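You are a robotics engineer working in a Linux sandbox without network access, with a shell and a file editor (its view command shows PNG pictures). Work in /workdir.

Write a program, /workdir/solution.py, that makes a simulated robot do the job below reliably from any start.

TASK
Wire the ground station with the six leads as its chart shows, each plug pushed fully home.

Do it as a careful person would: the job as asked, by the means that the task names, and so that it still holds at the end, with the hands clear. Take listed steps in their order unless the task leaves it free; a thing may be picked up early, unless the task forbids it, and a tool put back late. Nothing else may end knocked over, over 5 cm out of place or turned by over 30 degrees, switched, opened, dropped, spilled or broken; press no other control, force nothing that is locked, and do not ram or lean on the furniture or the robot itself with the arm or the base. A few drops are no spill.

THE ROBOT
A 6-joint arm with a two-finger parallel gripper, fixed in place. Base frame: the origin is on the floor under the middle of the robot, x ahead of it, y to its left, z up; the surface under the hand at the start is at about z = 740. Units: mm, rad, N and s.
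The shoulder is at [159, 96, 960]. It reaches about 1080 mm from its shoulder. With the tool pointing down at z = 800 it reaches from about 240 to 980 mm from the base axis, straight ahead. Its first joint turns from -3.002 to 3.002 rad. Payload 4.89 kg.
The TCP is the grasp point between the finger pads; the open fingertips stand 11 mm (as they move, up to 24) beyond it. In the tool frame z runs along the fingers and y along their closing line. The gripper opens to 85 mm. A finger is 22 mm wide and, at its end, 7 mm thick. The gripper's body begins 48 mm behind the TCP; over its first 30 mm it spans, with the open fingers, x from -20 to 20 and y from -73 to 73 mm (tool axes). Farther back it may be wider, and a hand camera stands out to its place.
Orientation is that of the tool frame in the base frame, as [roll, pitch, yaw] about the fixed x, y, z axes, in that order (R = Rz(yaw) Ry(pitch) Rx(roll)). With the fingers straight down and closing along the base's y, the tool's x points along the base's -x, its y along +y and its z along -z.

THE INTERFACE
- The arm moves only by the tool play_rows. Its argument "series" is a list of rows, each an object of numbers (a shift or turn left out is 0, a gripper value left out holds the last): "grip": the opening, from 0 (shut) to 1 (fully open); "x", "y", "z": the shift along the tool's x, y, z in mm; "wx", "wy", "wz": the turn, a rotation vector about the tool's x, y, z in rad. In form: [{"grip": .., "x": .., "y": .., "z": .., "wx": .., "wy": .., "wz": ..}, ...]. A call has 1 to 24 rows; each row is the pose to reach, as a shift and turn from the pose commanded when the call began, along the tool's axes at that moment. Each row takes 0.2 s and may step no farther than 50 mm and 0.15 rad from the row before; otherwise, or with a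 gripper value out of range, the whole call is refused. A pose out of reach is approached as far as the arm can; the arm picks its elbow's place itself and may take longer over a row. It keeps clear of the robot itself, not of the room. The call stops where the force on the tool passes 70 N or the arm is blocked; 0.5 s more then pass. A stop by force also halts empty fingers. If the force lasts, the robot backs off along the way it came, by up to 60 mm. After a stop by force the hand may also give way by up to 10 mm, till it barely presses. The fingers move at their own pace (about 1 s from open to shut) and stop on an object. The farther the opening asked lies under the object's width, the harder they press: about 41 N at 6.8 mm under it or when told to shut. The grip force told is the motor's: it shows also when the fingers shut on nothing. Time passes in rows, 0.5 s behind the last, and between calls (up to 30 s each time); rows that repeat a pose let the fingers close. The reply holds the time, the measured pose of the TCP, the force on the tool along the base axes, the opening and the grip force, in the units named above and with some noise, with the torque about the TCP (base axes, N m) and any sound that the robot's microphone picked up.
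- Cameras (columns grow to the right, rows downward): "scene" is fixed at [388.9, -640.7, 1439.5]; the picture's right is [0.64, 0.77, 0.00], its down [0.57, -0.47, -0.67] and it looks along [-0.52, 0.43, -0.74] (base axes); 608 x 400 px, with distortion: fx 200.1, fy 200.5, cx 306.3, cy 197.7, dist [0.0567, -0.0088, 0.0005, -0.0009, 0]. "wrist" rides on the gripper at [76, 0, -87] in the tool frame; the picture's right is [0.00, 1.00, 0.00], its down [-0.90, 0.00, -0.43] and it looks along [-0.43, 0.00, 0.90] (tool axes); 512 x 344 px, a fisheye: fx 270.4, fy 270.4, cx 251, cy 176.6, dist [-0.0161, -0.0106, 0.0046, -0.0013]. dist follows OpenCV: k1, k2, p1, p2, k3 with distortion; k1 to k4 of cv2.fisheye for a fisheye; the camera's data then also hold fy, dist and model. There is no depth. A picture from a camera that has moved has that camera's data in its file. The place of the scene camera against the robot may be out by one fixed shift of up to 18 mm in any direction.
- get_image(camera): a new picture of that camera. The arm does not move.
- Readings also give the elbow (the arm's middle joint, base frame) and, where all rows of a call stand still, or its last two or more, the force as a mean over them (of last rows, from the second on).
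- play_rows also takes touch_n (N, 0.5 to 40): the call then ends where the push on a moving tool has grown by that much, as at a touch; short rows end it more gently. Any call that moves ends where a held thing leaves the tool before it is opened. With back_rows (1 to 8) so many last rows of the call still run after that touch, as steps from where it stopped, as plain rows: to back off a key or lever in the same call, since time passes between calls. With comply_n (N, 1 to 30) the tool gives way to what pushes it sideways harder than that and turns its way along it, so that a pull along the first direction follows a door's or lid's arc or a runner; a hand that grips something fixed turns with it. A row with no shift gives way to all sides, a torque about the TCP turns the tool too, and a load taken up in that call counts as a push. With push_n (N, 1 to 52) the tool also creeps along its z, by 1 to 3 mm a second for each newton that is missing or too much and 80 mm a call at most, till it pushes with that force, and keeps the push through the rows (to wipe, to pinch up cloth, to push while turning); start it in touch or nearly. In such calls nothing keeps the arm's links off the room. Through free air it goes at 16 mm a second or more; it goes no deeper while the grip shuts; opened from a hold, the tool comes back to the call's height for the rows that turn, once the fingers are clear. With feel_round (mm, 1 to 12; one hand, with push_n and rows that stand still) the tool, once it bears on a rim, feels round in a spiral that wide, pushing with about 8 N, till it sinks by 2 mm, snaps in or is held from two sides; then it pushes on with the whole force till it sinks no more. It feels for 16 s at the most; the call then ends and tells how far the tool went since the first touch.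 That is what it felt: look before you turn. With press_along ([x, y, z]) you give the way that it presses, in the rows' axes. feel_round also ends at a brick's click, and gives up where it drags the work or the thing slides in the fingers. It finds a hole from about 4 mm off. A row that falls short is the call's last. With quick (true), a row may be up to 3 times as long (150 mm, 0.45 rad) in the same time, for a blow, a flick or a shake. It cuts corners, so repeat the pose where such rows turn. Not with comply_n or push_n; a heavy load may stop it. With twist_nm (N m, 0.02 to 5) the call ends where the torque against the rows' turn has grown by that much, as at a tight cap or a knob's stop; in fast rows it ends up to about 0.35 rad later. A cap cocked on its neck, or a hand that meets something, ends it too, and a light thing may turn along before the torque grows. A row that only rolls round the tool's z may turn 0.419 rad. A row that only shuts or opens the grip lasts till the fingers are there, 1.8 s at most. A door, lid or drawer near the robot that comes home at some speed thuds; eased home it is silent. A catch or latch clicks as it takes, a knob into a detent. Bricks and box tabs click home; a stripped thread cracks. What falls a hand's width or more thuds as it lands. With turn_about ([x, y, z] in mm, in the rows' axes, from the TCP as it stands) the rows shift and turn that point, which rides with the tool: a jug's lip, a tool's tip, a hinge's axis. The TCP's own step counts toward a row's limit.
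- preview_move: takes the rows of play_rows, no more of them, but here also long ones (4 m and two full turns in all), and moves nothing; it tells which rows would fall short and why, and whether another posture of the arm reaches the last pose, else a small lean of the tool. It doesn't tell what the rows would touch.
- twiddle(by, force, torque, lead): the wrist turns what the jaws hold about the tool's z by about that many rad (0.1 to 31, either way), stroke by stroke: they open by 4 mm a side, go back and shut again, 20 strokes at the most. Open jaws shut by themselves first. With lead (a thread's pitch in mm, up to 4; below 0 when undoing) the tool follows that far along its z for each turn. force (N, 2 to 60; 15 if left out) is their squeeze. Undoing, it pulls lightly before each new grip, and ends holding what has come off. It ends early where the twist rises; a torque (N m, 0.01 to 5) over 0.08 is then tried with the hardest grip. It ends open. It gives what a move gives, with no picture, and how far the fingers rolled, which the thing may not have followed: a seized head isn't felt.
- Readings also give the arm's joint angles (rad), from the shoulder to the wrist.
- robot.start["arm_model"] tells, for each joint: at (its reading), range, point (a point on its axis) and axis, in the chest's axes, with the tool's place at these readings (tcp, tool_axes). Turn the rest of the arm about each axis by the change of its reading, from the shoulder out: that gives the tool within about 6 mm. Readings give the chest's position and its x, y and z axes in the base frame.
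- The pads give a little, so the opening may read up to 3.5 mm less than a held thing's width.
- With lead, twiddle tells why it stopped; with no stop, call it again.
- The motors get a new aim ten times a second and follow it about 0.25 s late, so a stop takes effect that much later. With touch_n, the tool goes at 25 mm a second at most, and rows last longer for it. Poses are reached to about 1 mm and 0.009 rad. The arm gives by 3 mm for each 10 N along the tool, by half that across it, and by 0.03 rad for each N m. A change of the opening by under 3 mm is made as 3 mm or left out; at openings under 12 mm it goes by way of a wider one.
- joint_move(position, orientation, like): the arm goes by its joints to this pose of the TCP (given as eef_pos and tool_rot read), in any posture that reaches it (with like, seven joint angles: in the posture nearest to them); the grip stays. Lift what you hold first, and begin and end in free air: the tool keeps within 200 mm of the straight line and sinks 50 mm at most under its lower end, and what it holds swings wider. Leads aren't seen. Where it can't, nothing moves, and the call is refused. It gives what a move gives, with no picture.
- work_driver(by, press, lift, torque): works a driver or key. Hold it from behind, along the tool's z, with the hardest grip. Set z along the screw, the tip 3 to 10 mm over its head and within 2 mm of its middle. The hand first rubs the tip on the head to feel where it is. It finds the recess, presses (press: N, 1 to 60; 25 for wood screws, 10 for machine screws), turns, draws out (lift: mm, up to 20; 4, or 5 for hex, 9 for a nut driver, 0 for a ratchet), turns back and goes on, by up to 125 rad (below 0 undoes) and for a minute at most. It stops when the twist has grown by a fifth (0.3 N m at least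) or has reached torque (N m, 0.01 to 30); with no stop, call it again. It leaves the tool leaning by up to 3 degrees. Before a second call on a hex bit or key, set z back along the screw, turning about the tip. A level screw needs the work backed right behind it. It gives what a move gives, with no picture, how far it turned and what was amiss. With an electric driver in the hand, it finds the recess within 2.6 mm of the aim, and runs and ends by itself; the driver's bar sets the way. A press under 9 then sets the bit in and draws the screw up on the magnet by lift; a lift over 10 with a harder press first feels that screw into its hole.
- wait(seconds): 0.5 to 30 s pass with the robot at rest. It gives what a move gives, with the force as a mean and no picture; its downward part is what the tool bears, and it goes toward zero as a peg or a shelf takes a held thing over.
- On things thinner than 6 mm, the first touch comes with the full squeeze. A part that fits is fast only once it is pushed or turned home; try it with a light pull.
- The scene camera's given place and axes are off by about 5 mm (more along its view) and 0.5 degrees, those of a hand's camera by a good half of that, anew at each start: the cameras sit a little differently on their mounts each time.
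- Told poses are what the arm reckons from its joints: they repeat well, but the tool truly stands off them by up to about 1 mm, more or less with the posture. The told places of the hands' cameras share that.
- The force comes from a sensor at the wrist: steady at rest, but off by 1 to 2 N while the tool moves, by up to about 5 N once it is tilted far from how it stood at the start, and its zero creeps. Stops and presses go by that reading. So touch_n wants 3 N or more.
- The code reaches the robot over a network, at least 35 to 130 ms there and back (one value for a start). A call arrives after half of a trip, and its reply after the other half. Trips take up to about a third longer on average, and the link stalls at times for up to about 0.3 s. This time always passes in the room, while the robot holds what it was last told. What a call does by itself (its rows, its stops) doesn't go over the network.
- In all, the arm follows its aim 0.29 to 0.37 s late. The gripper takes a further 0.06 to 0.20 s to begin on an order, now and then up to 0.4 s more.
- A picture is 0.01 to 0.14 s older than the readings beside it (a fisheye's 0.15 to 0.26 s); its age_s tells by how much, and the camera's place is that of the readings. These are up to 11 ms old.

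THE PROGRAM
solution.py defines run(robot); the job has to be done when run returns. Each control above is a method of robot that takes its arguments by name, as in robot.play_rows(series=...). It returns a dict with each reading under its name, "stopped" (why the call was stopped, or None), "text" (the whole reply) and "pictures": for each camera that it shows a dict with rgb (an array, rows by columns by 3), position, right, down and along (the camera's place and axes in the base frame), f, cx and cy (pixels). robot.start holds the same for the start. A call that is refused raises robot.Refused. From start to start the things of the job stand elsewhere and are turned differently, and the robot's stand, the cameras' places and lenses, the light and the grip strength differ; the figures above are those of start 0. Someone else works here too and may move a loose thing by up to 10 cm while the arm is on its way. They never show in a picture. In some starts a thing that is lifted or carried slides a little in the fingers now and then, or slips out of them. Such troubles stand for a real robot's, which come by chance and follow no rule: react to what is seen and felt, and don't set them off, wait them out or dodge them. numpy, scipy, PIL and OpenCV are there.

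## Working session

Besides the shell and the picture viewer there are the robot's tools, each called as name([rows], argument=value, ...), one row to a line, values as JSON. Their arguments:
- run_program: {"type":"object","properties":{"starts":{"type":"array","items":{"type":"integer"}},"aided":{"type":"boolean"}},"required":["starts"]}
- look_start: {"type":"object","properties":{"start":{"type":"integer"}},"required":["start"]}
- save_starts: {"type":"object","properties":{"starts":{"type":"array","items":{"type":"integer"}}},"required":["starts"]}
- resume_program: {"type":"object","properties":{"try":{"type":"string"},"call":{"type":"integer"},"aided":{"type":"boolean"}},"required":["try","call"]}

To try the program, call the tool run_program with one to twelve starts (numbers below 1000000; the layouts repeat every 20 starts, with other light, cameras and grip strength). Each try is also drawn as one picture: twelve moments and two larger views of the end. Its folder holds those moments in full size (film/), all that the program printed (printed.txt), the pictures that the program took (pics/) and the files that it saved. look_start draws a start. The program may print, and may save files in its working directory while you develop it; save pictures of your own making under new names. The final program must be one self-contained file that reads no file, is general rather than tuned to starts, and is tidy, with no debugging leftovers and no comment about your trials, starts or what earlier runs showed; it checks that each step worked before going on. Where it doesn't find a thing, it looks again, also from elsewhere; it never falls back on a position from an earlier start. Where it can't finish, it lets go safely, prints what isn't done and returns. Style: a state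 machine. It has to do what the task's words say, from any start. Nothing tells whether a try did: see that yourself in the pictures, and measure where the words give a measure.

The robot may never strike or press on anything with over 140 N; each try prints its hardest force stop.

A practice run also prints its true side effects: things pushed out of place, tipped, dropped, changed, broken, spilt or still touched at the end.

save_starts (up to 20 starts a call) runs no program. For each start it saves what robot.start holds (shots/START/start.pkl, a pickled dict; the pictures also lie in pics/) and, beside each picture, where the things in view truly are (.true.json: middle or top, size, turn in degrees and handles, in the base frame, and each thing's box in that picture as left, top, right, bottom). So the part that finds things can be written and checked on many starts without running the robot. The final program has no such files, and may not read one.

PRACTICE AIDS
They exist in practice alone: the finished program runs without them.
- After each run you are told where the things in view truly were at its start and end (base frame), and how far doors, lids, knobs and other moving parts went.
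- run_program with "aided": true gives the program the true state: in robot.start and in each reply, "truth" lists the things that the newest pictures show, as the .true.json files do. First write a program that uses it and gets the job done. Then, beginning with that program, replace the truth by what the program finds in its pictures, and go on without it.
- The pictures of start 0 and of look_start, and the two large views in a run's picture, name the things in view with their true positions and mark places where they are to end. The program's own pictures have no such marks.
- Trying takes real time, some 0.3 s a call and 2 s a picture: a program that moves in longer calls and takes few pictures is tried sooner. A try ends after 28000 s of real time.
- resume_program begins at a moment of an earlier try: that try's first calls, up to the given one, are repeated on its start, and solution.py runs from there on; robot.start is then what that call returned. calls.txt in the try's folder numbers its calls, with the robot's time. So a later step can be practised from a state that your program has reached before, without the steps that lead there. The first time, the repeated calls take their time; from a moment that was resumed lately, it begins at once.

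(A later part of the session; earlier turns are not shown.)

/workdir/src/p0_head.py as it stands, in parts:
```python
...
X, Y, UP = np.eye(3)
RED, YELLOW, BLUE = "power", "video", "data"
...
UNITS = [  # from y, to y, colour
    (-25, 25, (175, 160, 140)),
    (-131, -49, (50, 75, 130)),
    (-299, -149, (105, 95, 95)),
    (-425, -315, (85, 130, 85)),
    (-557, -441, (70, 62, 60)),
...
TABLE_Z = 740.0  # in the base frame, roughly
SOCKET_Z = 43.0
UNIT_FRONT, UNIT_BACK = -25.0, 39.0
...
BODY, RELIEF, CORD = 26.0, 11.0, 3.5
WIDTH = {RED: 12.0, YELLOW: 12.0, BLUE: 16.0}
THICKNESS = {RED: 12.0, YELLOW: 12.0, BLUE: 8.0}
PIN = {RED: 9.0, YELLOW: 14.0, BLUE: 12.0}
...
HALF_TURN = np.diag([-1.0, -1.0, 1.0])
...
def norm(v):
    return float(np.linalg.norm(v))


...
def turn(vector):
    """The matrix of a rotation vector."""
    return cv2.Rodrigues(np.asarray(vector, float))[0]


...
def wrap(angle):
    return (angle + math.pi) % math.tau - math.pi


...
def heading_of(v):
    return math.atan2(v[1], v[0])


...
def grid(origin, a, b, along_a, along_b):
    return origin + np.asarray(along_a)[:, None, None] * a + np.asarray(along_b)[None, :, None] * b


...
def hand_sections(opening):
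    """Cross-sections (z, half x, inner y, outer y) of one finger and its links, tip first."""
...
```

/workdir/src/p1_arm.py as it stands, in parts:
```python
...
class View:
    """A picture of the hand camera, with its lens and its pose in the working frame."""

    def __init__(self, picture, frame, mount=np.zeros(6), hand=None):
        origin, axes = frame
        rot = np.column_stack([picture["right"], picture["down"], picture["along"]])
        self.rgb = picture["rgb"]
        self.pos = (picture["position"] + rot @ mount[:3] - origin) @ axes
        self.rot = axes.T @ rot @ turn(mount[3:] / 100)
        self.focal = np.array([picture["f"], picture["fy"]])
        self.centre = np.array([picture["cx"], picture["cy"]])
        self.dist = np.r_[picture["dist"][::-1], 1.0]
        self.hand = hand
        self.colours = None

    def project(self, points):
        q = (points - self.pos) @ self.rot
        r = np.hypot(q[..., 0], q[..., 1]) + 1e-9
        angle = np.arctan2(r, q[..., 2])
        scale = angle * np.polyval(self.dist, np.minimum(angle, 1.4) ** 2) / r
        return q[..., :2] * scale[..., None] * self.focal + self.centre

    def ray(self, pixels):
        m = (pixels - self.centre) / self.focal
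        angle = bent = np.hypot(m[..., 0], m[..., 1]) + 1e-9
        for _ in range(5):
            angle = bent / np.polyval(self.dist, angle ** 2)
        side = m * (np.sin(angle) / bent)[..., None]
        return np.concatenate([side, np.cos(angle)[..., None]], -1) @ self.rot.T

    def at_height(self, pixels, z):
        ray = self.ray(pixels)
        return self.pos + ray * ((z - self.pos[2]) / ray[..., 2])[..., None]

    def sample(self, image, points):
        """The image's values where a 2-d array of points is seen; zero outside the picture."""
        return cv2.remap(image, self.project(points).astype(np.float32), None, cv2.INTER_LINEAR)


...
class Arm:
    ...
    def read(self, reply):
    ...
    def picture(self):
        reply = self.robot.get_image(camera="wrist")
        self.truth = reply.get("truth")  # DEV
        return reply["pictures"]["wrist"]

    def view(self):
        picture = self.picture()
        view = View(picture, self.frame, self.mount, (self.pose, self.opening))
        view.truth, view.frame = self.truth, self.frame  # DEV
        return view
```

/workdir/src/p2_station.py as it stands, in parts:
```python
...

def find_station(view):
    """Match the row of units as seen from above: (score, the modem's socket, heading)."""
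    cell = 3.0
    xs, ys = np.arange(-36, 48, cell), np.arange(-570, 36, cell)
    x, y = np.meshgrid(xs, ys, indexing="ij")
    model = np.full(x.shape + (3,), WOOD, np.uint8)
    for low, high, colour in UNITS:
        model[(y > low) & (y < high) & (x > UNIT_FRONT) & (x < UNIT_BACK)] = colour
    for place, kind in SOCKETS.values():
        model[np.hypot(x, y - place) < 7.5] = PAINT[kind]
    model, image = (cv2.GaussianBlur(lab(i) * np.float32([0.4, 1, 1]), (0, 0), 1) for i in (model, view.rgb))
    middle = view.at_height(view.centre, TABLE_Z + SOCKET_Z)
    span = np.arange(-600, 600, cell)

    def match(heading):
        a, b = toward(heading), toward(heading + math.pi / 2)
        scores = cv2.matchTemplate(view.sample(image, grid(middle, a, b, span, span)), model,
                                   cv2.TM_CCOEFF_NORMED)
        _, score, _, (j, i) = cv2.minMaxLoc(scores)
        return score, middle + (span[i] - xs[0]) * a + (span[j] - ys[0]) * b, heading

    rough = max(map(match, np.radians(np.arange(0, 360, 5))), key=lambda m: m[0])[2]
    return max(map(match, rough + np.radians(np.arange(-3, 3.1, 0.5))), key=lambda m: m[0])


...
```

View /workdir/view/a.png

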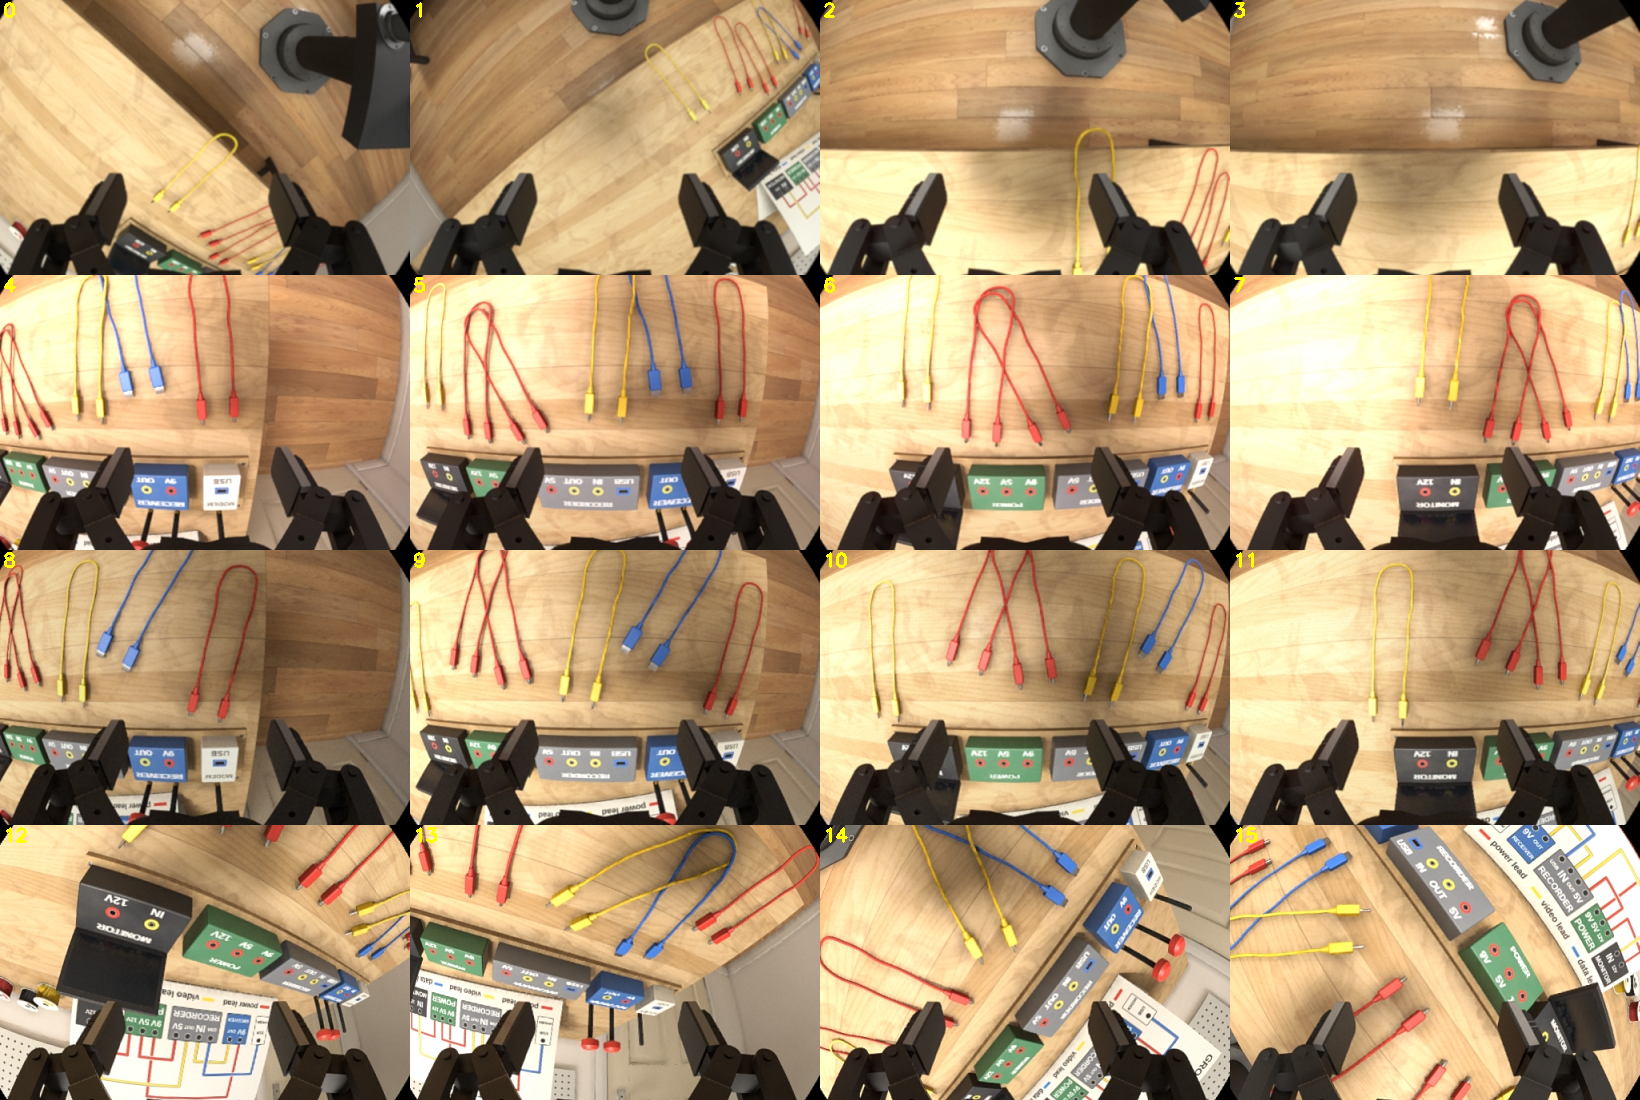

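```bash
cd /workdir; python3 - <<'E'
import re
s=open('src/p1_arm.py').read()
s=s.replace('''"""A picture of the hand camera, with its lens and its pose in the working frame."""''','''"""A picture, with its lens and the camera's pose in the working frame."""''')
s=s.replace('''        self.dist = np.r_[picture["dist"][::-1], 1.0]
''','''        self.fisheye = picture["model"] == "fisheye"
        self.dist = np.r_[picture["dist"][:4 if self.fisheye else 2][::-1], 1.0]
''')
s=s.replace('''        angle = np.arctan2(r, q[..., 2])
        scale = angle * np.polyval(self.dist, np.minimum(angle, 1.4) ** 2) / r
''','''        angle = np.arctan2(r, q[..., 2]) if self.fisheye else r / np.maximum(q[..., 2], 1)
        scale = angle * np.polyval(self.dist, np.minimum(angle, 1.8) ** 2) / r
''')
s=s.replace('''    def ray(self, pixels):
''','''    def ray(self, pixels):
        """The directions in which the hand camera sees these pixels."""
''')
open('src/p1_arm.py','w').write(s)
E
cat > dev/lib.py <<'E'
import glob,pickle,sys,time,json,os
exec(''.join(open(f).read() for f in sorted(glob.glob('/workdir/src/p*.py'))))
np.set_printoptions(precision=1,suppress=True,linewidth=200)
def mkview(d):
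    v=View.__new__(View); v.__dict__.update(d); v.fisheye=True; v.colours=None; return v
def load(p): return [mkview(d) for d in pickle.load(open(p,'rb'))]
E
cat > dev/t9.py <<'E'
exec(open('/workdir/dev/lib.py').read())
for s in range(20):
    st=pickle.load(open(f'shots/{s}/start.pkl','rb')); fr=(np.zeros(3),np.eye(3))
    v=View(st['pictures']['scene'],fr)
    sc,m,h=find_station(v); print(s,round(sc,2),m,round(h,2),v.pos,v.at_height(v.centre,783),st['eef_pos'])
E
python3 dev/t9.py
```

```text
0 0.61 [ 661.3 -289.3  783. ] 5.52 [ 388.9 -640.7 1439.5] [ -69.1 -259.6  783. ] [552.7, -314.0, 1098.5]
1 0.71 [ 698.1 -326.5  783. ] 5.51 [  52.3 -638.2 1437.6] [ 134.9 -206.3  783. ] [489.4, -214.7, 1088.1]
2 0.64 [ 883.2 -292.2  783. ] 5.51 [  62.9 -493.8 1439.4] [ 583.7 -241.8  783. ] [456.5, -143.1, 1041.9]
3 0.54 [ 751.5 -371.2  783. ] 5.47 [ 397.5  483.1 1282.3] [ 303.  -155.7  783. ] [557.0, -68.3, 1024.8]
4 0.7 [ 664.9 -304.8  783. ] 5.51 [  51.4 -638.1 1437.6] [ 103.9 -199.4  783. ] [437.7, -366.6, 1043.1]
5 0.67 [ 807.5 -301.7  783. ] 5.5 [ 398.5 -637.  1278.5] [ 353.6 -259.3  783. ] [592.2, -193.4, 1016.5]
6 0.56 [ 792.3 -300.   783. ] 5.49 [ 395.8 -636.  1279.7] [ 265.  -195.7  783. ] [560.3, -15.0, 1034.2]
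7 0.73 [ 695.7 -416.7  783. ] 5.5 [  58.9 -652.  1436. ] [ 358.4 -720.   783. ] [112.6, -432.2, 1067.2]
8 0.45 [ 647.7 -381.9  783. ] 5.51 [ 389.2 -641.3 1279. ] [  64.3 -380.6  783. ] [262.5, -477.1, 1101.7]
9 0.75 [ 761.4 -186.3  783. ] 5.51 [ 226.1 -637.1 1279.4] [ 413.9 -240.2  783. ] [429.1, -281.9, 1004.8]
10 0.27 [  512.3 -1384.    783. ] 4.61 [ 399.4  479.2 1289.9] [  344.4 -1402.6   783. ] [398.5, -373.0, 1030.4]
11 0.29 [-53.7 195.  783. ] 5.85 [ 212.2  484.9 1282.1] [-77.2 -75.4 783. ] [538.2, -133.9, 1029.9]
12 0.74 [ 691.8 -266.7  783. ] 5.5 [ 217.5 -644.5 1434.9] [ 140.2 -470.4  783. ] [373.8, -348.3, 1031.2]
13 0.65 [ 844.6 -346.3  783. ] 5.51 [  63.  -638.2 1284.5] [ 588.4 -161.9  783. ] [133.9, -440.3, 1105.2]
14 0.7 [ 617.9 -259.4  783. ] 5.51 [  62.5 -500.5 1277.9] [ 416.4 -515.7  783. ] [497.5, -350.9, 1005.4]
15 0.77 [ 675.6 -378.8  783. ] 5.48 [ 395.8 -496.6 1434.6] [ 265.9 -390.7  783. ] [70.0, -455.4, 1024.0]
16 0.57 [ 769.4 -280.1  783. ] 5.5 [ 399.1  481.7 1285.8] [ 357.9 -339.5  783. ] [411.1, -379.1, 1079.9]
17 0.53 [ 739.5 -366.6  783. ] 5.52 [ 393.8  483.5 1283.1] [ 142.4 -190.3  783. ] [275.3, -500.1, 1046.8]
18 0.69 [ 689.  -273.8  783. ] 5.5 [ 393.6 -638.1 1440.2] [ 143.8 -174.1  783. ] [119.5, -476.6, 1037.8]
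19 0.58 [ 835.4 -327.9  783. ] 5.51 [ 408.7  482.7 1286.1] [ 881.  -448.4  783. ] [408.9, -432.0, 1021.2]
```

```bash
cd /workdir; python3 - <<'E'
s=open('src/p2_station.py').read()
s=s.replace('''def find_station(view):
    """Match the row of units as seen from above: (score, the modem's socket, heading)."""''','''def find_station(view, middle):
    """Match the row of units around that place: (score, the modem's socket, heading)."""''')
s=s.replace('''    middle = view.at_height(view.centre, TABLE_Z + SOCKET_Z)
    span = np.arange(-600, 600, cell)
''','''    middle = np.r_[middle[:2], TABLE_Z + SOCKET_Z]
    span = np.arange(-660, 660, cell)
''')
open('src/p2_station.py','w').write(s)
E
cat > dev/t10.py <<'E'
exec(open('/workdir/dev/lib.py').read())
def masks(v):
    rgb=cv2.GaussianBlur(v.rgb.astype(np.float32),(0,0),0.6)
    L=np.log(rgb+12); a=L[...,0]-L[...,1]; b=L[...,1]-L[...,2]
    P=grid(np.zeros(3),X,Y,np.arange(-300,-40,6.),np.arange(-600,20,6.))
    s=v.sample(np.dstack([a,b,rgb[...,0]]),P).reshape(-1,3); s=s[(s[:,2]>70)&(s[:,2]<245)]
    a0,b0=np.median(s[:,:2],0); print(round(a0,2),round(b0,2),end=' | ')
    return a-a0,b-b0
ims=[]
for s,k in[(26,3),(26,1),(30,2),(22,2),(24,3),(34,1),(33,2),(31,0)]:
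    v=load(f'runs/013_start{s}/views.pkl')[k]; a,b=masks(v)
    y=b-1.5*a
    g=lambda m:cv2.cvtColor((np.clip(m,0,1)*255).astype(np.uint8),cv2.COLOR_GRAY2BGR)
    ims.append(np.hstack([v.rgb[...,::-1],g((a-0.5*b+0.1)/0.7),g((y+0.1)/0.7),g((-b-a)/1.6)])[:260])
cv2.imwrite('view/a.png',cv2.resize(np.vstack(ims),None,fx=0.85,fy=0.85,interpolation=cv2.INTER_AREA))
E
python3 dev/t10.py
```

```text
0.23 0.3 | 0.24 0.3 | 0.19 0.31 | 0.16 0.29 | 0.2 0.29 | 0.17 0.28 | 0.17 0.28 | 0.2 0.31 | 
```

View /workdir/view/a.png

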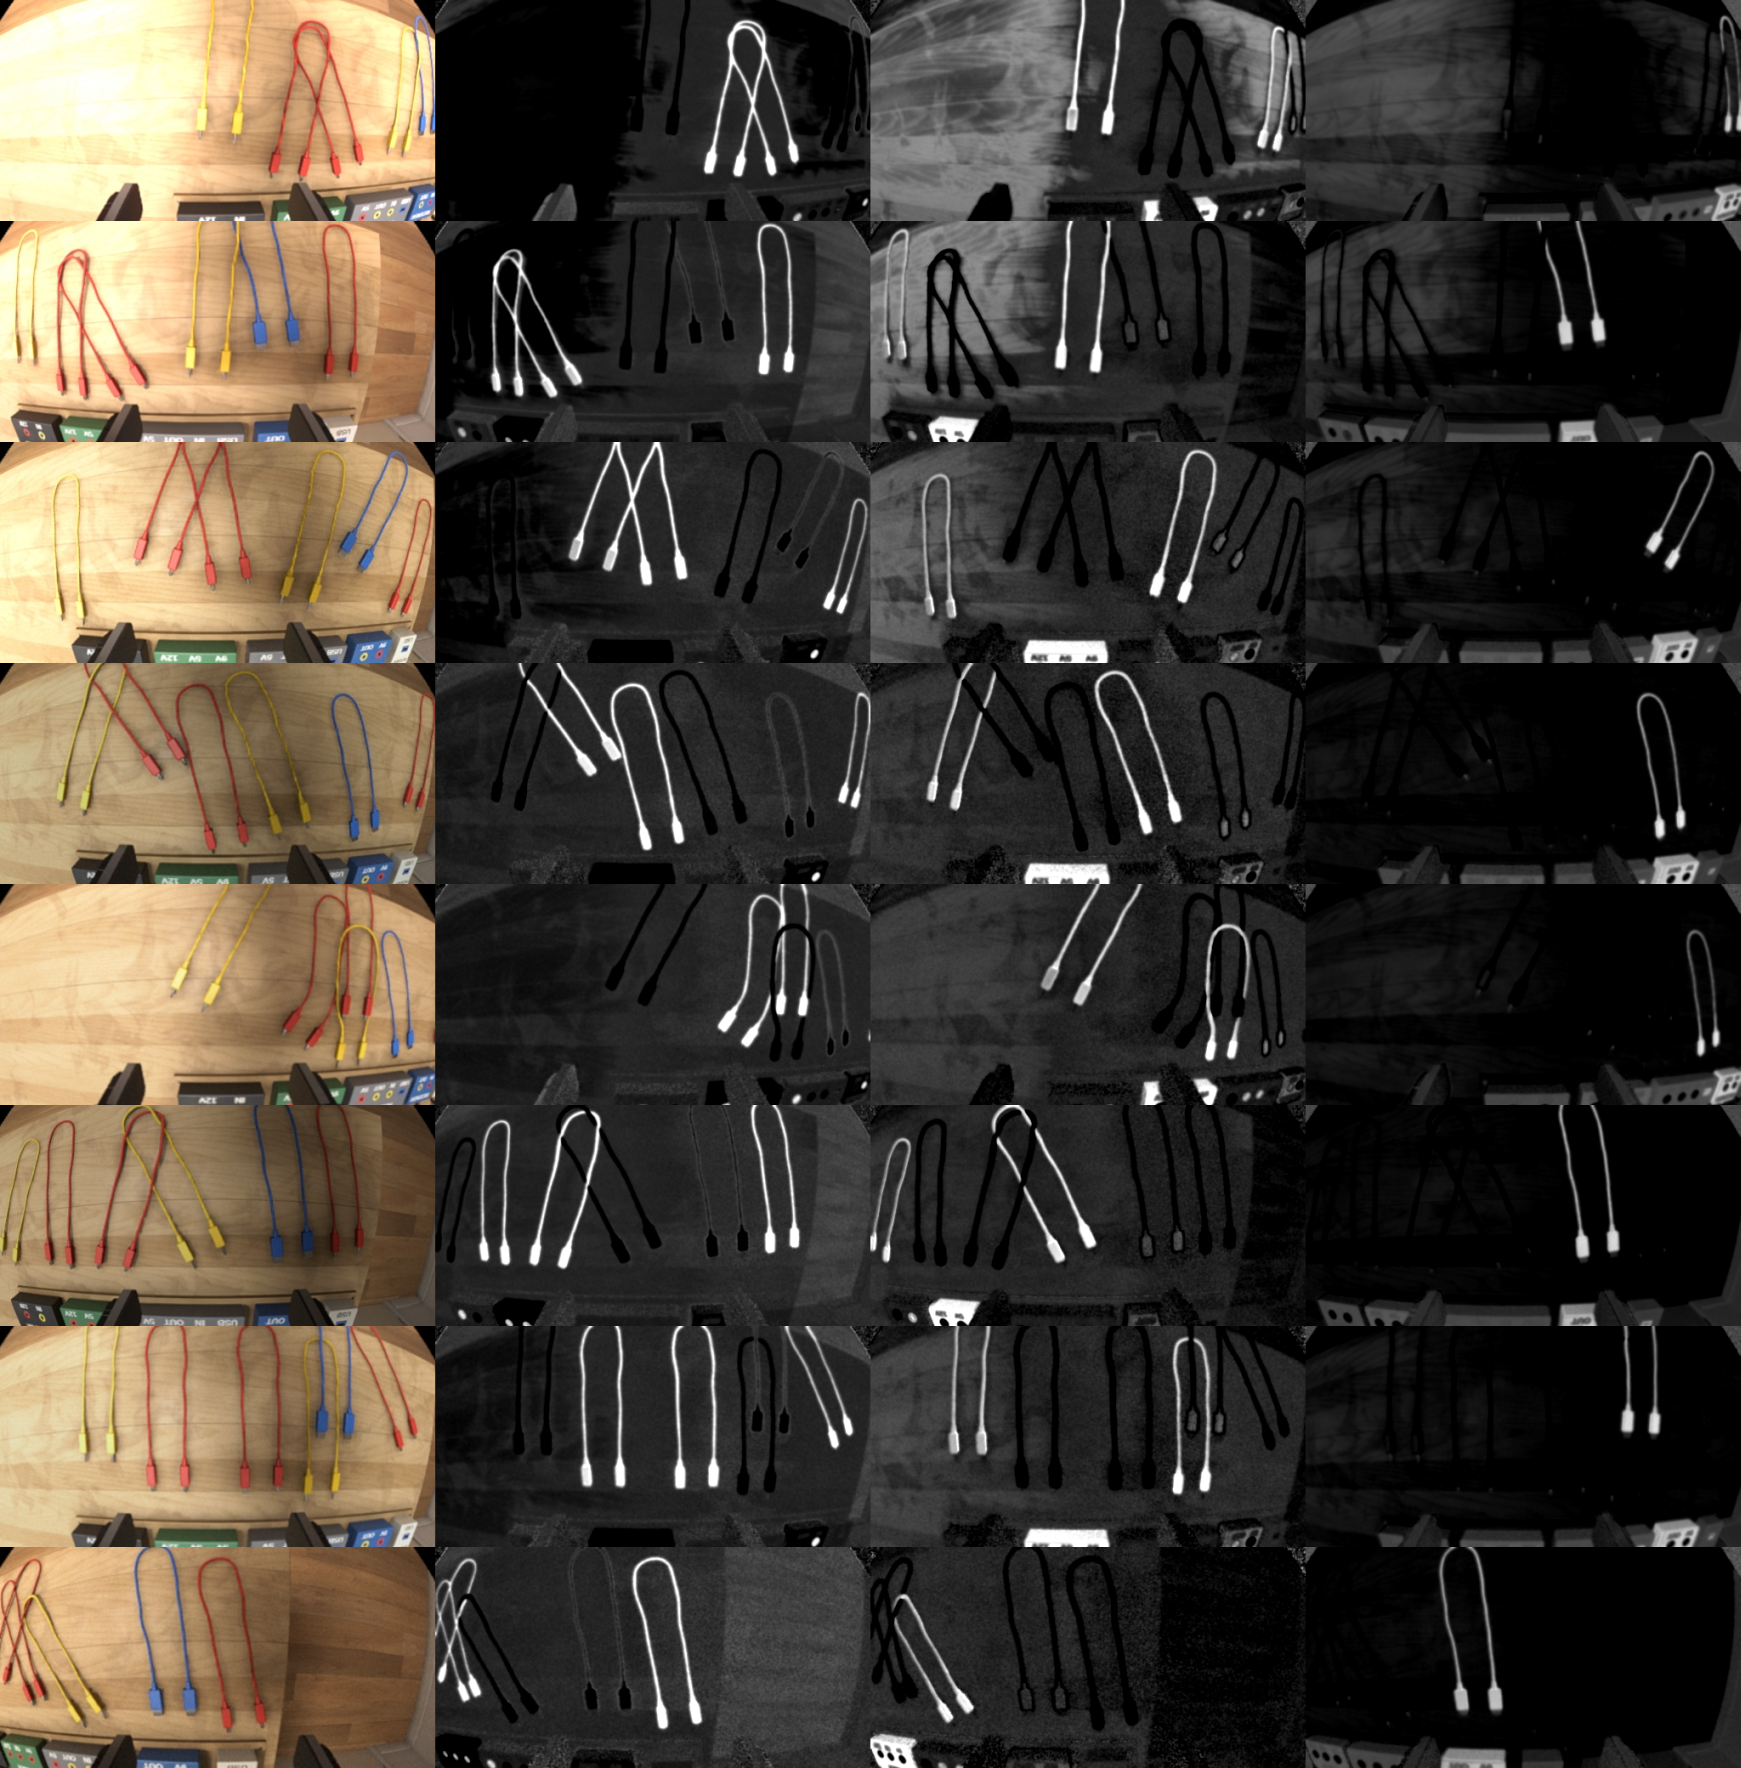

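```bash
cd /workdir; cat > src/p3_plugs.py <<'E'
# ---------------------------------------------------------------- finding the plugs

@dataclass
class Plug:
    """The middle of a plug's body and its axes: toward the pin, across the width, across the thickness."""
    kind: str
    pos: np.ndarray
    rot: np.ndarray
    match: float = 0.0

    @property
    def axis(self):
        return self.rot[:, 0]

    def along(self, distance):
        return self.pos + self.axis * distance

    def __repr__(self):  # DEV
        return "%s(%.1f %.1f %.1f h%.0f t%.0f r%.0f m%.2f)" % (self.kind[0], *self.pos, math.degrees(heading_of(self.axis)), math.degrees(math.asin(-self.axis[2])), math.degrees(math.atan(self.rot[2, 1] / self.rot[2, 2])), self.match)  # DEV


def plug_axes(heading, dip=0.0, roll=0.0):
    return turn(UP * heading) @ turn(Y * dip) @ turn(X * roll)


def unhidden(view):
    """1 where a picture shows the room, 0 on the fingers and in the lens's dark corners."""
    (pos, rot), opening = view.hand
    mask = np.zeros(view.rgb.shape[:2], np.uint8)
    cv2.circle(mask, view.centre.astype(int).tolist(), 268, 1, -1)
    for side in (-1, 1):
        rings = [np.array([[x * half, y * side, z] for x in (-1, 0, 1) for y in (inner - 1, outer + 1)])
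                 for z, half, inner, outer in hand_sections(opening)]
        for pair in itertools.pairwise(rings):
            outline = view.project(np.vstack(pair) @ rot.T + pos).astype(np.int32)
            cv2.fillConvexPoly(mask, cv2.convexHull(outline), 0)
    return cv2.erode(mask, np.ones((7, 7), np.uint8)).astype(np.float32)


def colours(view):
    """For each kind of lead, how much of each pixel has its colour, judged against the wood."""
    if view.colours is None:
        rgb = cv2.GaussianBlur(view.rgb.astype(np.float32), (0, 0), 0.6)
        log = np.log(rgb + 12)
        a, b = log[..., 0] - log[..., 1], log[..., 1] - log[..., 2]
        wood = (rgb[..., 0] > 80) & (rgb[..., 0] < 245) & (a > 0.08) & (a < 0.34) & (b > 0.17) & (b < 0.45)
        a0, b0 = (np.median(a[wood]), np.median(b[wood])) if wood.sum() > 3000 else (0.2, 0.3)
        a, b = a - a0, b - b0
        lit = np.clip((rgb[..., 0] - 20) / 25, 0, 1)
        yellow = b - 1.5 * np.maximum(a, -0.16) - 2 * np.maximum(-0.27 - a, 0)
        glare = cv2.morphologyEx(yellow, cv2.MORPH_OPEN, np.ones((45, 45), np.uint8))
        signals = {RED: ((a - 0.5 * np.maximum(b, 0) - 0.1) * lit, 0.28),
                   YELLOW: ((yellow - np.clip(glare, 0, 0.25) - 0.07) * lit, 0.17),
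                   BLUE: ((-a - b - 0.55) * np.clip((rgb[..., 2] - 20) / 25, 0, 1), 0.25)}
        view.colours = {}
        for kind, (signal, faint) in signals.items():
            peak = cv2.dilate(signal, np.ones((5, 5), np.uint8))
            view.colours[kind] = np.clip(signal / np.clip(peak, faint, 2 * faint), 0, 1).astype(np.float32)
        view.open = unhidden(view)
    return view.colours


def seen(views, kind, points):
    """Per view, the lead's colour at a 2-d array of points; NaN where the view doesn't show them."""
    values = [view.sample(colours(view)[kind], points) for view in views]
    return np.array([np.where(view.sample(view.open, points) > 0.99, value, np.nan)
                     for view, value in zip(views, values)])


def outline_gap(kind, pos, rot, origins, rays):
    """By how much each ray misses the coloured part of a plug (below 0: it hits)."""
    r = rays @ rot
    o = (origins - pos) @ rot
    slant = np.abs(r)
    across = np.sqrt(np.maximum(1 - r * r, 1e-4))
    gaps = []
    for middle, half, rounding in ((0, (BODY / 2 - 1, WIDTH[kind] / 2 - 1, THICKNESS[kind] / 2 - 1), 1),
                                   (-BODY / 2 - 3, (2, 0, 0), 3.1), (-BODY / 2 - 10, (7, 0, 0), 2.1)):
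        reach = slant @ np.array([[0, half[2], half[1]], [half[2], 0, half[0]], [half[1], half[0], 0]])
        gap = (np.abs(np.cross(o - X * middle, r)) - reach) / across
        gaps.append(gap.max(1) - rounding)
    return np.min(gaps, 0)


class Outline:
    """The pixels round a place in several views, to which the outline of a plug is fitted."""

    def __init__(self, views, kind, place, radius=30):
        self.kind, parts = kind, []
        for view in views:
            image, distance = colours(view)[kind], norm(place - view.pos)
            size = distance / view.focal[0]
            span = np.arange(-radius / size, radius / size, max(1, round(0.9 / size))).round()
            pixels = (view.project(place).round() + np.dstack(np.meshgrid(span, span))).reshape(-1, 2)
            pixels = pixels[np.all((pixels >= 0) & (pixels < image.shape[::-1]), 1)]
            column, row = pixels.astype(int).T
            keep = view.open[row, column] > 0
            shown = view.sample(view.open, grid(place, X, Y, (-7, 0, 7), (-7, 0, 7))).mean()
            if shown > 0.8 and distance < 520:
                n = keep.sum()
                parts.append((np.tile(view.pos, (n, 1)), view.ray(pixels[keep]), image[row, column][keep],
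                              np.full(n, 0.25 + 0.4 * size), np.full(n, len(parts))))
        self.views = len(parts)
        if parts:
            self.origins, self.rays, self.values, self.blur, self.index = map(np.concatenate, zip(*parts))

    def gap(self, pos, rot, keep=slice(None)):
        return outline_gap(self.kind, pos, rot, self.origins[keep], self.rays[keep])

    def match(self, pos, rot, keep=slice(None)):
        """The colour inside the outline less that just outside it: 1 is a perfect match."""
        gap, values, index = self.gap(pos, rot, keep), self.values[keep], self.index[keep]
        inside, outside = (np.bincount(index, values * zone, self.views) / (np.bincount(index, zone, self.views) + 1)
                           for zone in (gap < -0.4, (gap > 1) & (gap < 4.5)))
        return float(np.mean(inside - outside))

    def fit(self, pos, rot, free=np.eye(6)):
        """Shift and turn a plug, in the ways that the rows of free allow, till its outline fits."""
        def place(x):
            x = x @ free
            return pos + x[:3], turn(x[3:] / 12) @ rot

        def errors(x):
            cover = 0.5 - 0.5 * np.tanh(self.gap(*place(x), keep) / (2 * blur))
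            return np.r_[cover - self.values[keep], 0.1 * x]

        for reach, soft in ((8, 1.0), (4, 0.0)):
            keep = np.flatnonzero(self.gap(pos, rot) < reach)
            blur = self.blur[keep] + soft
            pos, rot = place(least_squares(errors, np.zeros(len(free)), loss="soft_l1", f_scale=0.3,
                                           diff_step=None, ftol=1e-3, max_nfev=12).x)
        return Plug(self.kind, pos, rot, self.match(pos, rot))

    def search(self, place):
        """The plug that best explains the pixels, however it is turned."""
        rough = slice(None, None, 5)
        turns = [plug_axes(heading, dip) for dip in (-0.5, 0, 0.5, 1.0, 1.45)
                 for heading in np.arange(0, math.tau, math.tau / 16)]
        rot = max(turns, key=lambda r: self.match(place, r, rough))
        best = self.fit(place, rot)
        others = [best.rot @ HALF_TURN, best.rot @ turn(X * (math.pi / 2 if self.kind == BLUE else math.pi / 4))]
        return max([best] + [self.fit(best.pos, r) for r in others], key=lambda plug: plug.match)


def thick_places(views, kind):
    """Points in space where several views show a patch of the colour that is thicker than a cord."""
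    heights = np.arange(5.0, 120, 3)
    places = []
    for view in views:
        thick = cv2.distanceTransform((colours(view)[kind] * view.open > 0.5).astype(np.uint8), cv2.DIST_L2, 5)
        ridge = cv2.GaussianBlur(thick, (0, 0), 2.5)
        rows, columns = np.nonzero((ridge == cv2.dilate(ridge, np.ones((9, 9), np.uint8))) & (thick > 2))
        for row, column in zip(rows, columns):
            ray = view.ray(np.array([column, row], float))
            line = view.pos + ray * ((heights - view.pos[2]) / ray[2])[:, None]
            distance = norm(line[0] - view.pos)
            if ray[2] > -0.3 or distance > 520 or not 3.6 < thick[row, column] * distance / view.focal[0] < 15:
                continue
            patch = line[:, None] + np.array([[0, 0, 0], [3, 0, 0], [-3, 0, 0], [0, 3, 0], [0, -3, 0]])
            others = np.ma.masked_invalid(seen([v for v in views if v is not view], kind, patch).mean(2))
            scores = (others.mean(0) - 0.15 / np.maximum(others.count(0), 1)).filled(0) - heights * 0.002
            scores[~may_hold_plug(line)] = 0
            if scores.max() > 0.4:
                places.append((scores.max(), line[scores.argmax()]))
    return [place for _, place in sorted(places, key=lambda p: -p[0])]


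def may_hold_plug(points):
    """Whether these points lie on the bench, outside the units and not right on a socket."""
    x, y, z = points.T
    in_unit = (x > UNIT_FRONT - 2) & (x < UNIT_BACK + 2) & (y > UNITS[-1][0]) & (y < UNITS[0][1]) & (z < SOCKET_Z + 2)
    behind = (x > 30) & (z > 60) | (x > 75) & (y > -560)
    return (x > -380) & (x < 200) & (y > -800) & (y < 130) & ~in_unit & ~behind


def settle(outline, plug):
    """Refit a plug that is all but flat on the table as lying there."""
    if plug.pos[2] > THICKNESS[plug.kind] / 2 + 2.5 or abs(plug.axis[2]) > 0.14:
        return plug
    flat = outline.fit(np.r_[plug.pos[:2], THICKNESS[plug.kind] / 2], plug_axes(heading_of(plug.axis)),
                       np.eye(6)[[0, 1, 5]])
    return flat if flat.match > plug.match - 0.04 else plug


def find_plugs(views, kind, near=None):
    """The plugs of a kind that the views show, best match first."""
    plugs, tried = [], []
    for place in thick_places(views, kind):
        if near is not None and norm(place - near) > 45:
            continue
        if any(norm(place - plug.pos) < 15 for plug in plugs) or any(norm(place - p) < 6 for p in tried):
            continue
        tried.append(place)
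        outline = Outline(views, kind, place)
        if outline.views < 2:
            continue
        plug = settle(outline, outline.search(place))
        if plug.match > 0.5 and plug.pos[2] > 0 and all(norm(plug.pos - p.pos) > 10 for p in plugs):
            plugs.append(plug)
    return sorted(plugs, key=lambda plug: -plug.match)


E
cat >> dev/lib.py <<'E'
def draw(v,plugs,scale=1):
    im=cv2.resize(np.ascontiguousarray(v.rgb[...,::-1]),None,fx=scale,fy=scale,interpolation=cv2.INTER_CUBIC)
    for p in plugs:
        h=np.array([BODY,WIDTH[p.kind],THICKNESS[p.kind]])/2
        C=np.array(list(itertools.product((-1,1),repeat=3)))*h@p.rot.T+p.pos
        f=lambda P:((v.project(P)+0.5)*scale-0.5).round().astype(np.int32)
        cv2.polylines(im,[cv2.convexHull(f(C))],True,(0,0,0) if p.kind!=BLUE else (255,255,255),1)
        cv2.line(im,f(p.along(13)).tolist(),f(p.along(13+PIN[p.kind])).tolist(),(0,255,0),1)
    return im
def truth(v):
    T=v.truth['things'] if isinstance(v.truth,dict) else v.truth; out=[]
    for t in T:
        if 'plug' in t['name']:
            k=t['name'].split()[0]; c=(np.array(t['centre'])-v.frame[0])@v.frame[1]; h=math.radians(t['yaw']-90)-heading_of(v.frame[1][:,0])
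            out.append((k,c,wrap(h),t.get('tilt')))
    return out
E
cat > dev/t11.py <<'E'
exec(open('/workdir/dev/lib.py').read())
for f in sorted(glob.glob('runs/01[23]_start*/views.pkl')):
    V=load(f); t=time.time(); P={k:find_plugs(V,k) for k in(RED,YELLOW,BLUE)}; t=time.time()-t
    T={tuple(c.round()):(k,c,h) for v in V for k,c,h,_ in truth(v)}.values(); err=[]
    for k,c,h in T:
        p=min(P[k],key=lambda p:norm(p.pos-c)); off=(PIN[k]-RELIEF)/2
        err.append(np.r_[(p.along(off)-c)@plug_axes(h),math.degrees(wrap(heading_of(p.axis)-h))])
    print(f,len(V),round(t,1),[[round(p.match,2) for p in P[k]] for k in P],'mean',np.mean(err,0),'max',np.abs(err).max(0),sum(abs(p.axis[2])>1e-6 for k in P for p in P[k]))
E
python3 dev/t11.py
```

```text
runs/012_start20/views.pkl 4 8.1 [[0.87, 0.85, 0.81, 0.79, 0.79, 0.77, 0.55, 0.55], [0.92, 0.91, 0.89, 0.89, 0.79, 0.52], [0.89, 0.89, 0.51, 0.5]] mean [-0.7 -0.6 -0.2 -0.2] max [1.4 2.  1.5 1.9] 9
runs/013_start22/views.pkl 4 6.8 [[0.88, 0.88, 0.84, 0.81, 0.81, 0.69], [0.89, 0.88, 0.87, 0.86, 0.65], [0.91, 0.91]] mean [-1.2  1.  -0.9 -0. ] max [2.  1.9 0.9 1.7] 3
runs/013_start24/views.pkl 4 9.9 [[0.86, 0.86, 0.79, 0.78, 0.78, 0.77, 0.54], [0.89, 0.86, 0.85, 0.8, 0.79, 0.65, 0.6, 0.54, 0.54, 0.53, 0.53, 0.5], [0.9, 0.88, 0.5]] mean [-1.5 -0.4 -0.  -0.5] max [2.1 1.  0.  1.3] 11
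runs/013_start26/views.pkl 4 12.8 [[0.87, 0.86, 0.76, 0.75, 0.74, 0.69], [0.89, 0.82, 0.6, 0.58, 0.51, 0.5], [0.92, 0.91, 0.55]] mean [-2.4  4.7  0.1 -0.2] max [ 5.5 43.9  3.5  1.1] 7
runs/013_start30/views.pkl 4 9.2 [[0.87, 0.84, 0.79, 0.78, 0.74, 0.72], [0.93, 0.92, 0.78, 0.64], [0.9, 0.86, 0.59, 0.55]] mean [-1.7  1.3  0.5 -0. ] max [2.8 2.4 0.5 1.4] 3
runs/013_start31/views.pkl 4 9.4 [[0.87, 0.86, 0.83, 0.82, 0.8, 0.79, 0.53], [0.9, 0.9, 0.87, 0.87, 0.69, 0.61, 0.57, 0.52, 0.52, 0.51], [0.92, 0.9, 0.53]] mean [-1.1 -0.  -0.1 -0.2] max [1.7 0.7 0.1 1. ] 9
runs/013_start33/views.pkl 4 7.9 [[0.87, 0.84, 0.83, 0.83, 0.82, 0.81, 0.53], [0.92, 0.9, 0.87, 0.83, 0.66, 0.55, 0.53, 0.52, 0.51, 0.5], [0.91, 0.85, 0.57, 0.55]] mean [-2.5  0.4  0.2 -0.3] max [3.5 1.4 0.2 0.9] 10
runs/013_start34/views.pkl 4 6.5 [[0.9, 0.89, 0.86, 0.85, 0.84, 0.84], [0.91, 0.9, 0.9, 0.88, 0.73, 0.54], [0.93, 0.92, 0.56]] mean [ 0.1 -0.4 -0.1 -0.3] max [0.7 1.2 0.1 1. ] 5
```

```bash
cd /workdir; cat > dev/t12.py <<'E'
exec(open('/workdir/dev/lib.py').read())
ims=[]
for s,ks in((26,(2,3)),(24,(1,2))):
    V=load(f'runs/013_start{s}/views.pkl'); P=[p for k in(RED,YELLOW,BLUE) for p in find_plugs(V,k)]
    print(P)
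    for k in ks:
        im=draw(V[k],P,2); c=V[k].colours; m=np.dstack([c[BLUE],c[YELLOW],np.maximum(c[RED],c[YELLOW])])*255+(1-V[k].open[...,None])*60
        ims.append(np.hstack([im,cv2.resize(np.clip(m,0,255).astype(np.uint8),None,fx=2,fy=2)]))
cv2.imwrite('view/a.png',cv2.resize(np.vstack(ims),None,fx=0.7,fy=0.7,interpolation=cv2.INTER_AREA))
E
python3 dev/t12.py
```

```text
[p(-110.4 -28.5 6.0 h5 t-0 r0 m0.87), p(-113.8 15.3 6.0 h5 t-0 r0 m0.86), p(-76.8 -329.7 6.0 h24 t-0 r0 m0.76), p(-96.3 -290.4 6.0 h26 t-0 r0 m0.75), p(-77.7 -382.8 6.0 h-6 t-0 r0 m0.74), p(-83.6 -426.6 6.0 h-8 t-0 r0 m0.69), v(-114.1 -174.5 6.0 h-4 t-0 r0 m0.89), v(-119.8 -218.1 6.0 h-5 t-0 r0 m0.82), v(6.7 -475.1 34.7 h176 t-48 r-2 m0.60), v(31.6 -211.0 3.2 h8 t49 r6 m0.58), v(-141.6 -479.8 10.0 h-7 t-5 r-89 m0.51), v(-38.1 -345.5 40.8 h20 t56 r16 m0.50), d(-154.6 -88.1 4.9 h12 t-1 r-21 m0.92), d(-150.0 -131.4 5.1 h8 t-2 r-22 m0.91), d(-48.7 -127.7 67.6 h-81 t25 r11 m0.55)]
[p(-97.9 -47.4 6.0 h9 t-0 r0 m0.86), p(-104.5 -4.0 6.0 h9 t-0 r0 m0.86), p(-141.4 -279.9 6.0 h-1 t-0 r0 m0.79), p(-141.7 -324.1 6.0 h-1 t-0 r0 m0.78), p(-92.9 -368.5 6.0 h-31 t-0 r0 m0.78), p(-115.1 -406.4 6.0 h-31 t-0 r0 m0.77), p(2.3 -518.6 40.4 h-15 t49 r-8 m0.54), v(-150.5 -513.1 6.0 h-27 t-0 r0 m0.89), v(-71.4 -319.9 6.0 h1 t-0 r0 m0.86), v(-71.9 -275.9 6.0 h1 t-0 r0 m0.85), v(-170.5 -552.6 6.0 h-27 t-0 r0 m0.80), v(5.1 -475.8 37.2 h172 t-46 r88 m0.79), v(-83.2 -277.3 6.0 h-4 t-0 r0 m0.65), v(-5.3 -438.9 77.9 h3 t-11 r43 m0.60), v(-30.1 -374.6 29.9 h77 t22 r55 m0.54), v(-32.4 -343.2 33.3 h-108 t-24 r37 m0.54), v(-34.3 -330.4 36.6 h166 t-57 r10 m0.53), v(-20.1 -394.9 14.5 h59 t43 r45 m0.53), v(-29.2 -358.9 28.3 h59 t40 r44 m0.50), d(-72.3 -190.3 4.9 h22 t-3 r-33 m0.90), d(-88.7 -149.5 4.9 h22 t-3 r-28 m0.88), d(-65.6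 -141.9 106.8 h131 t60 r16 m0.50)]
```

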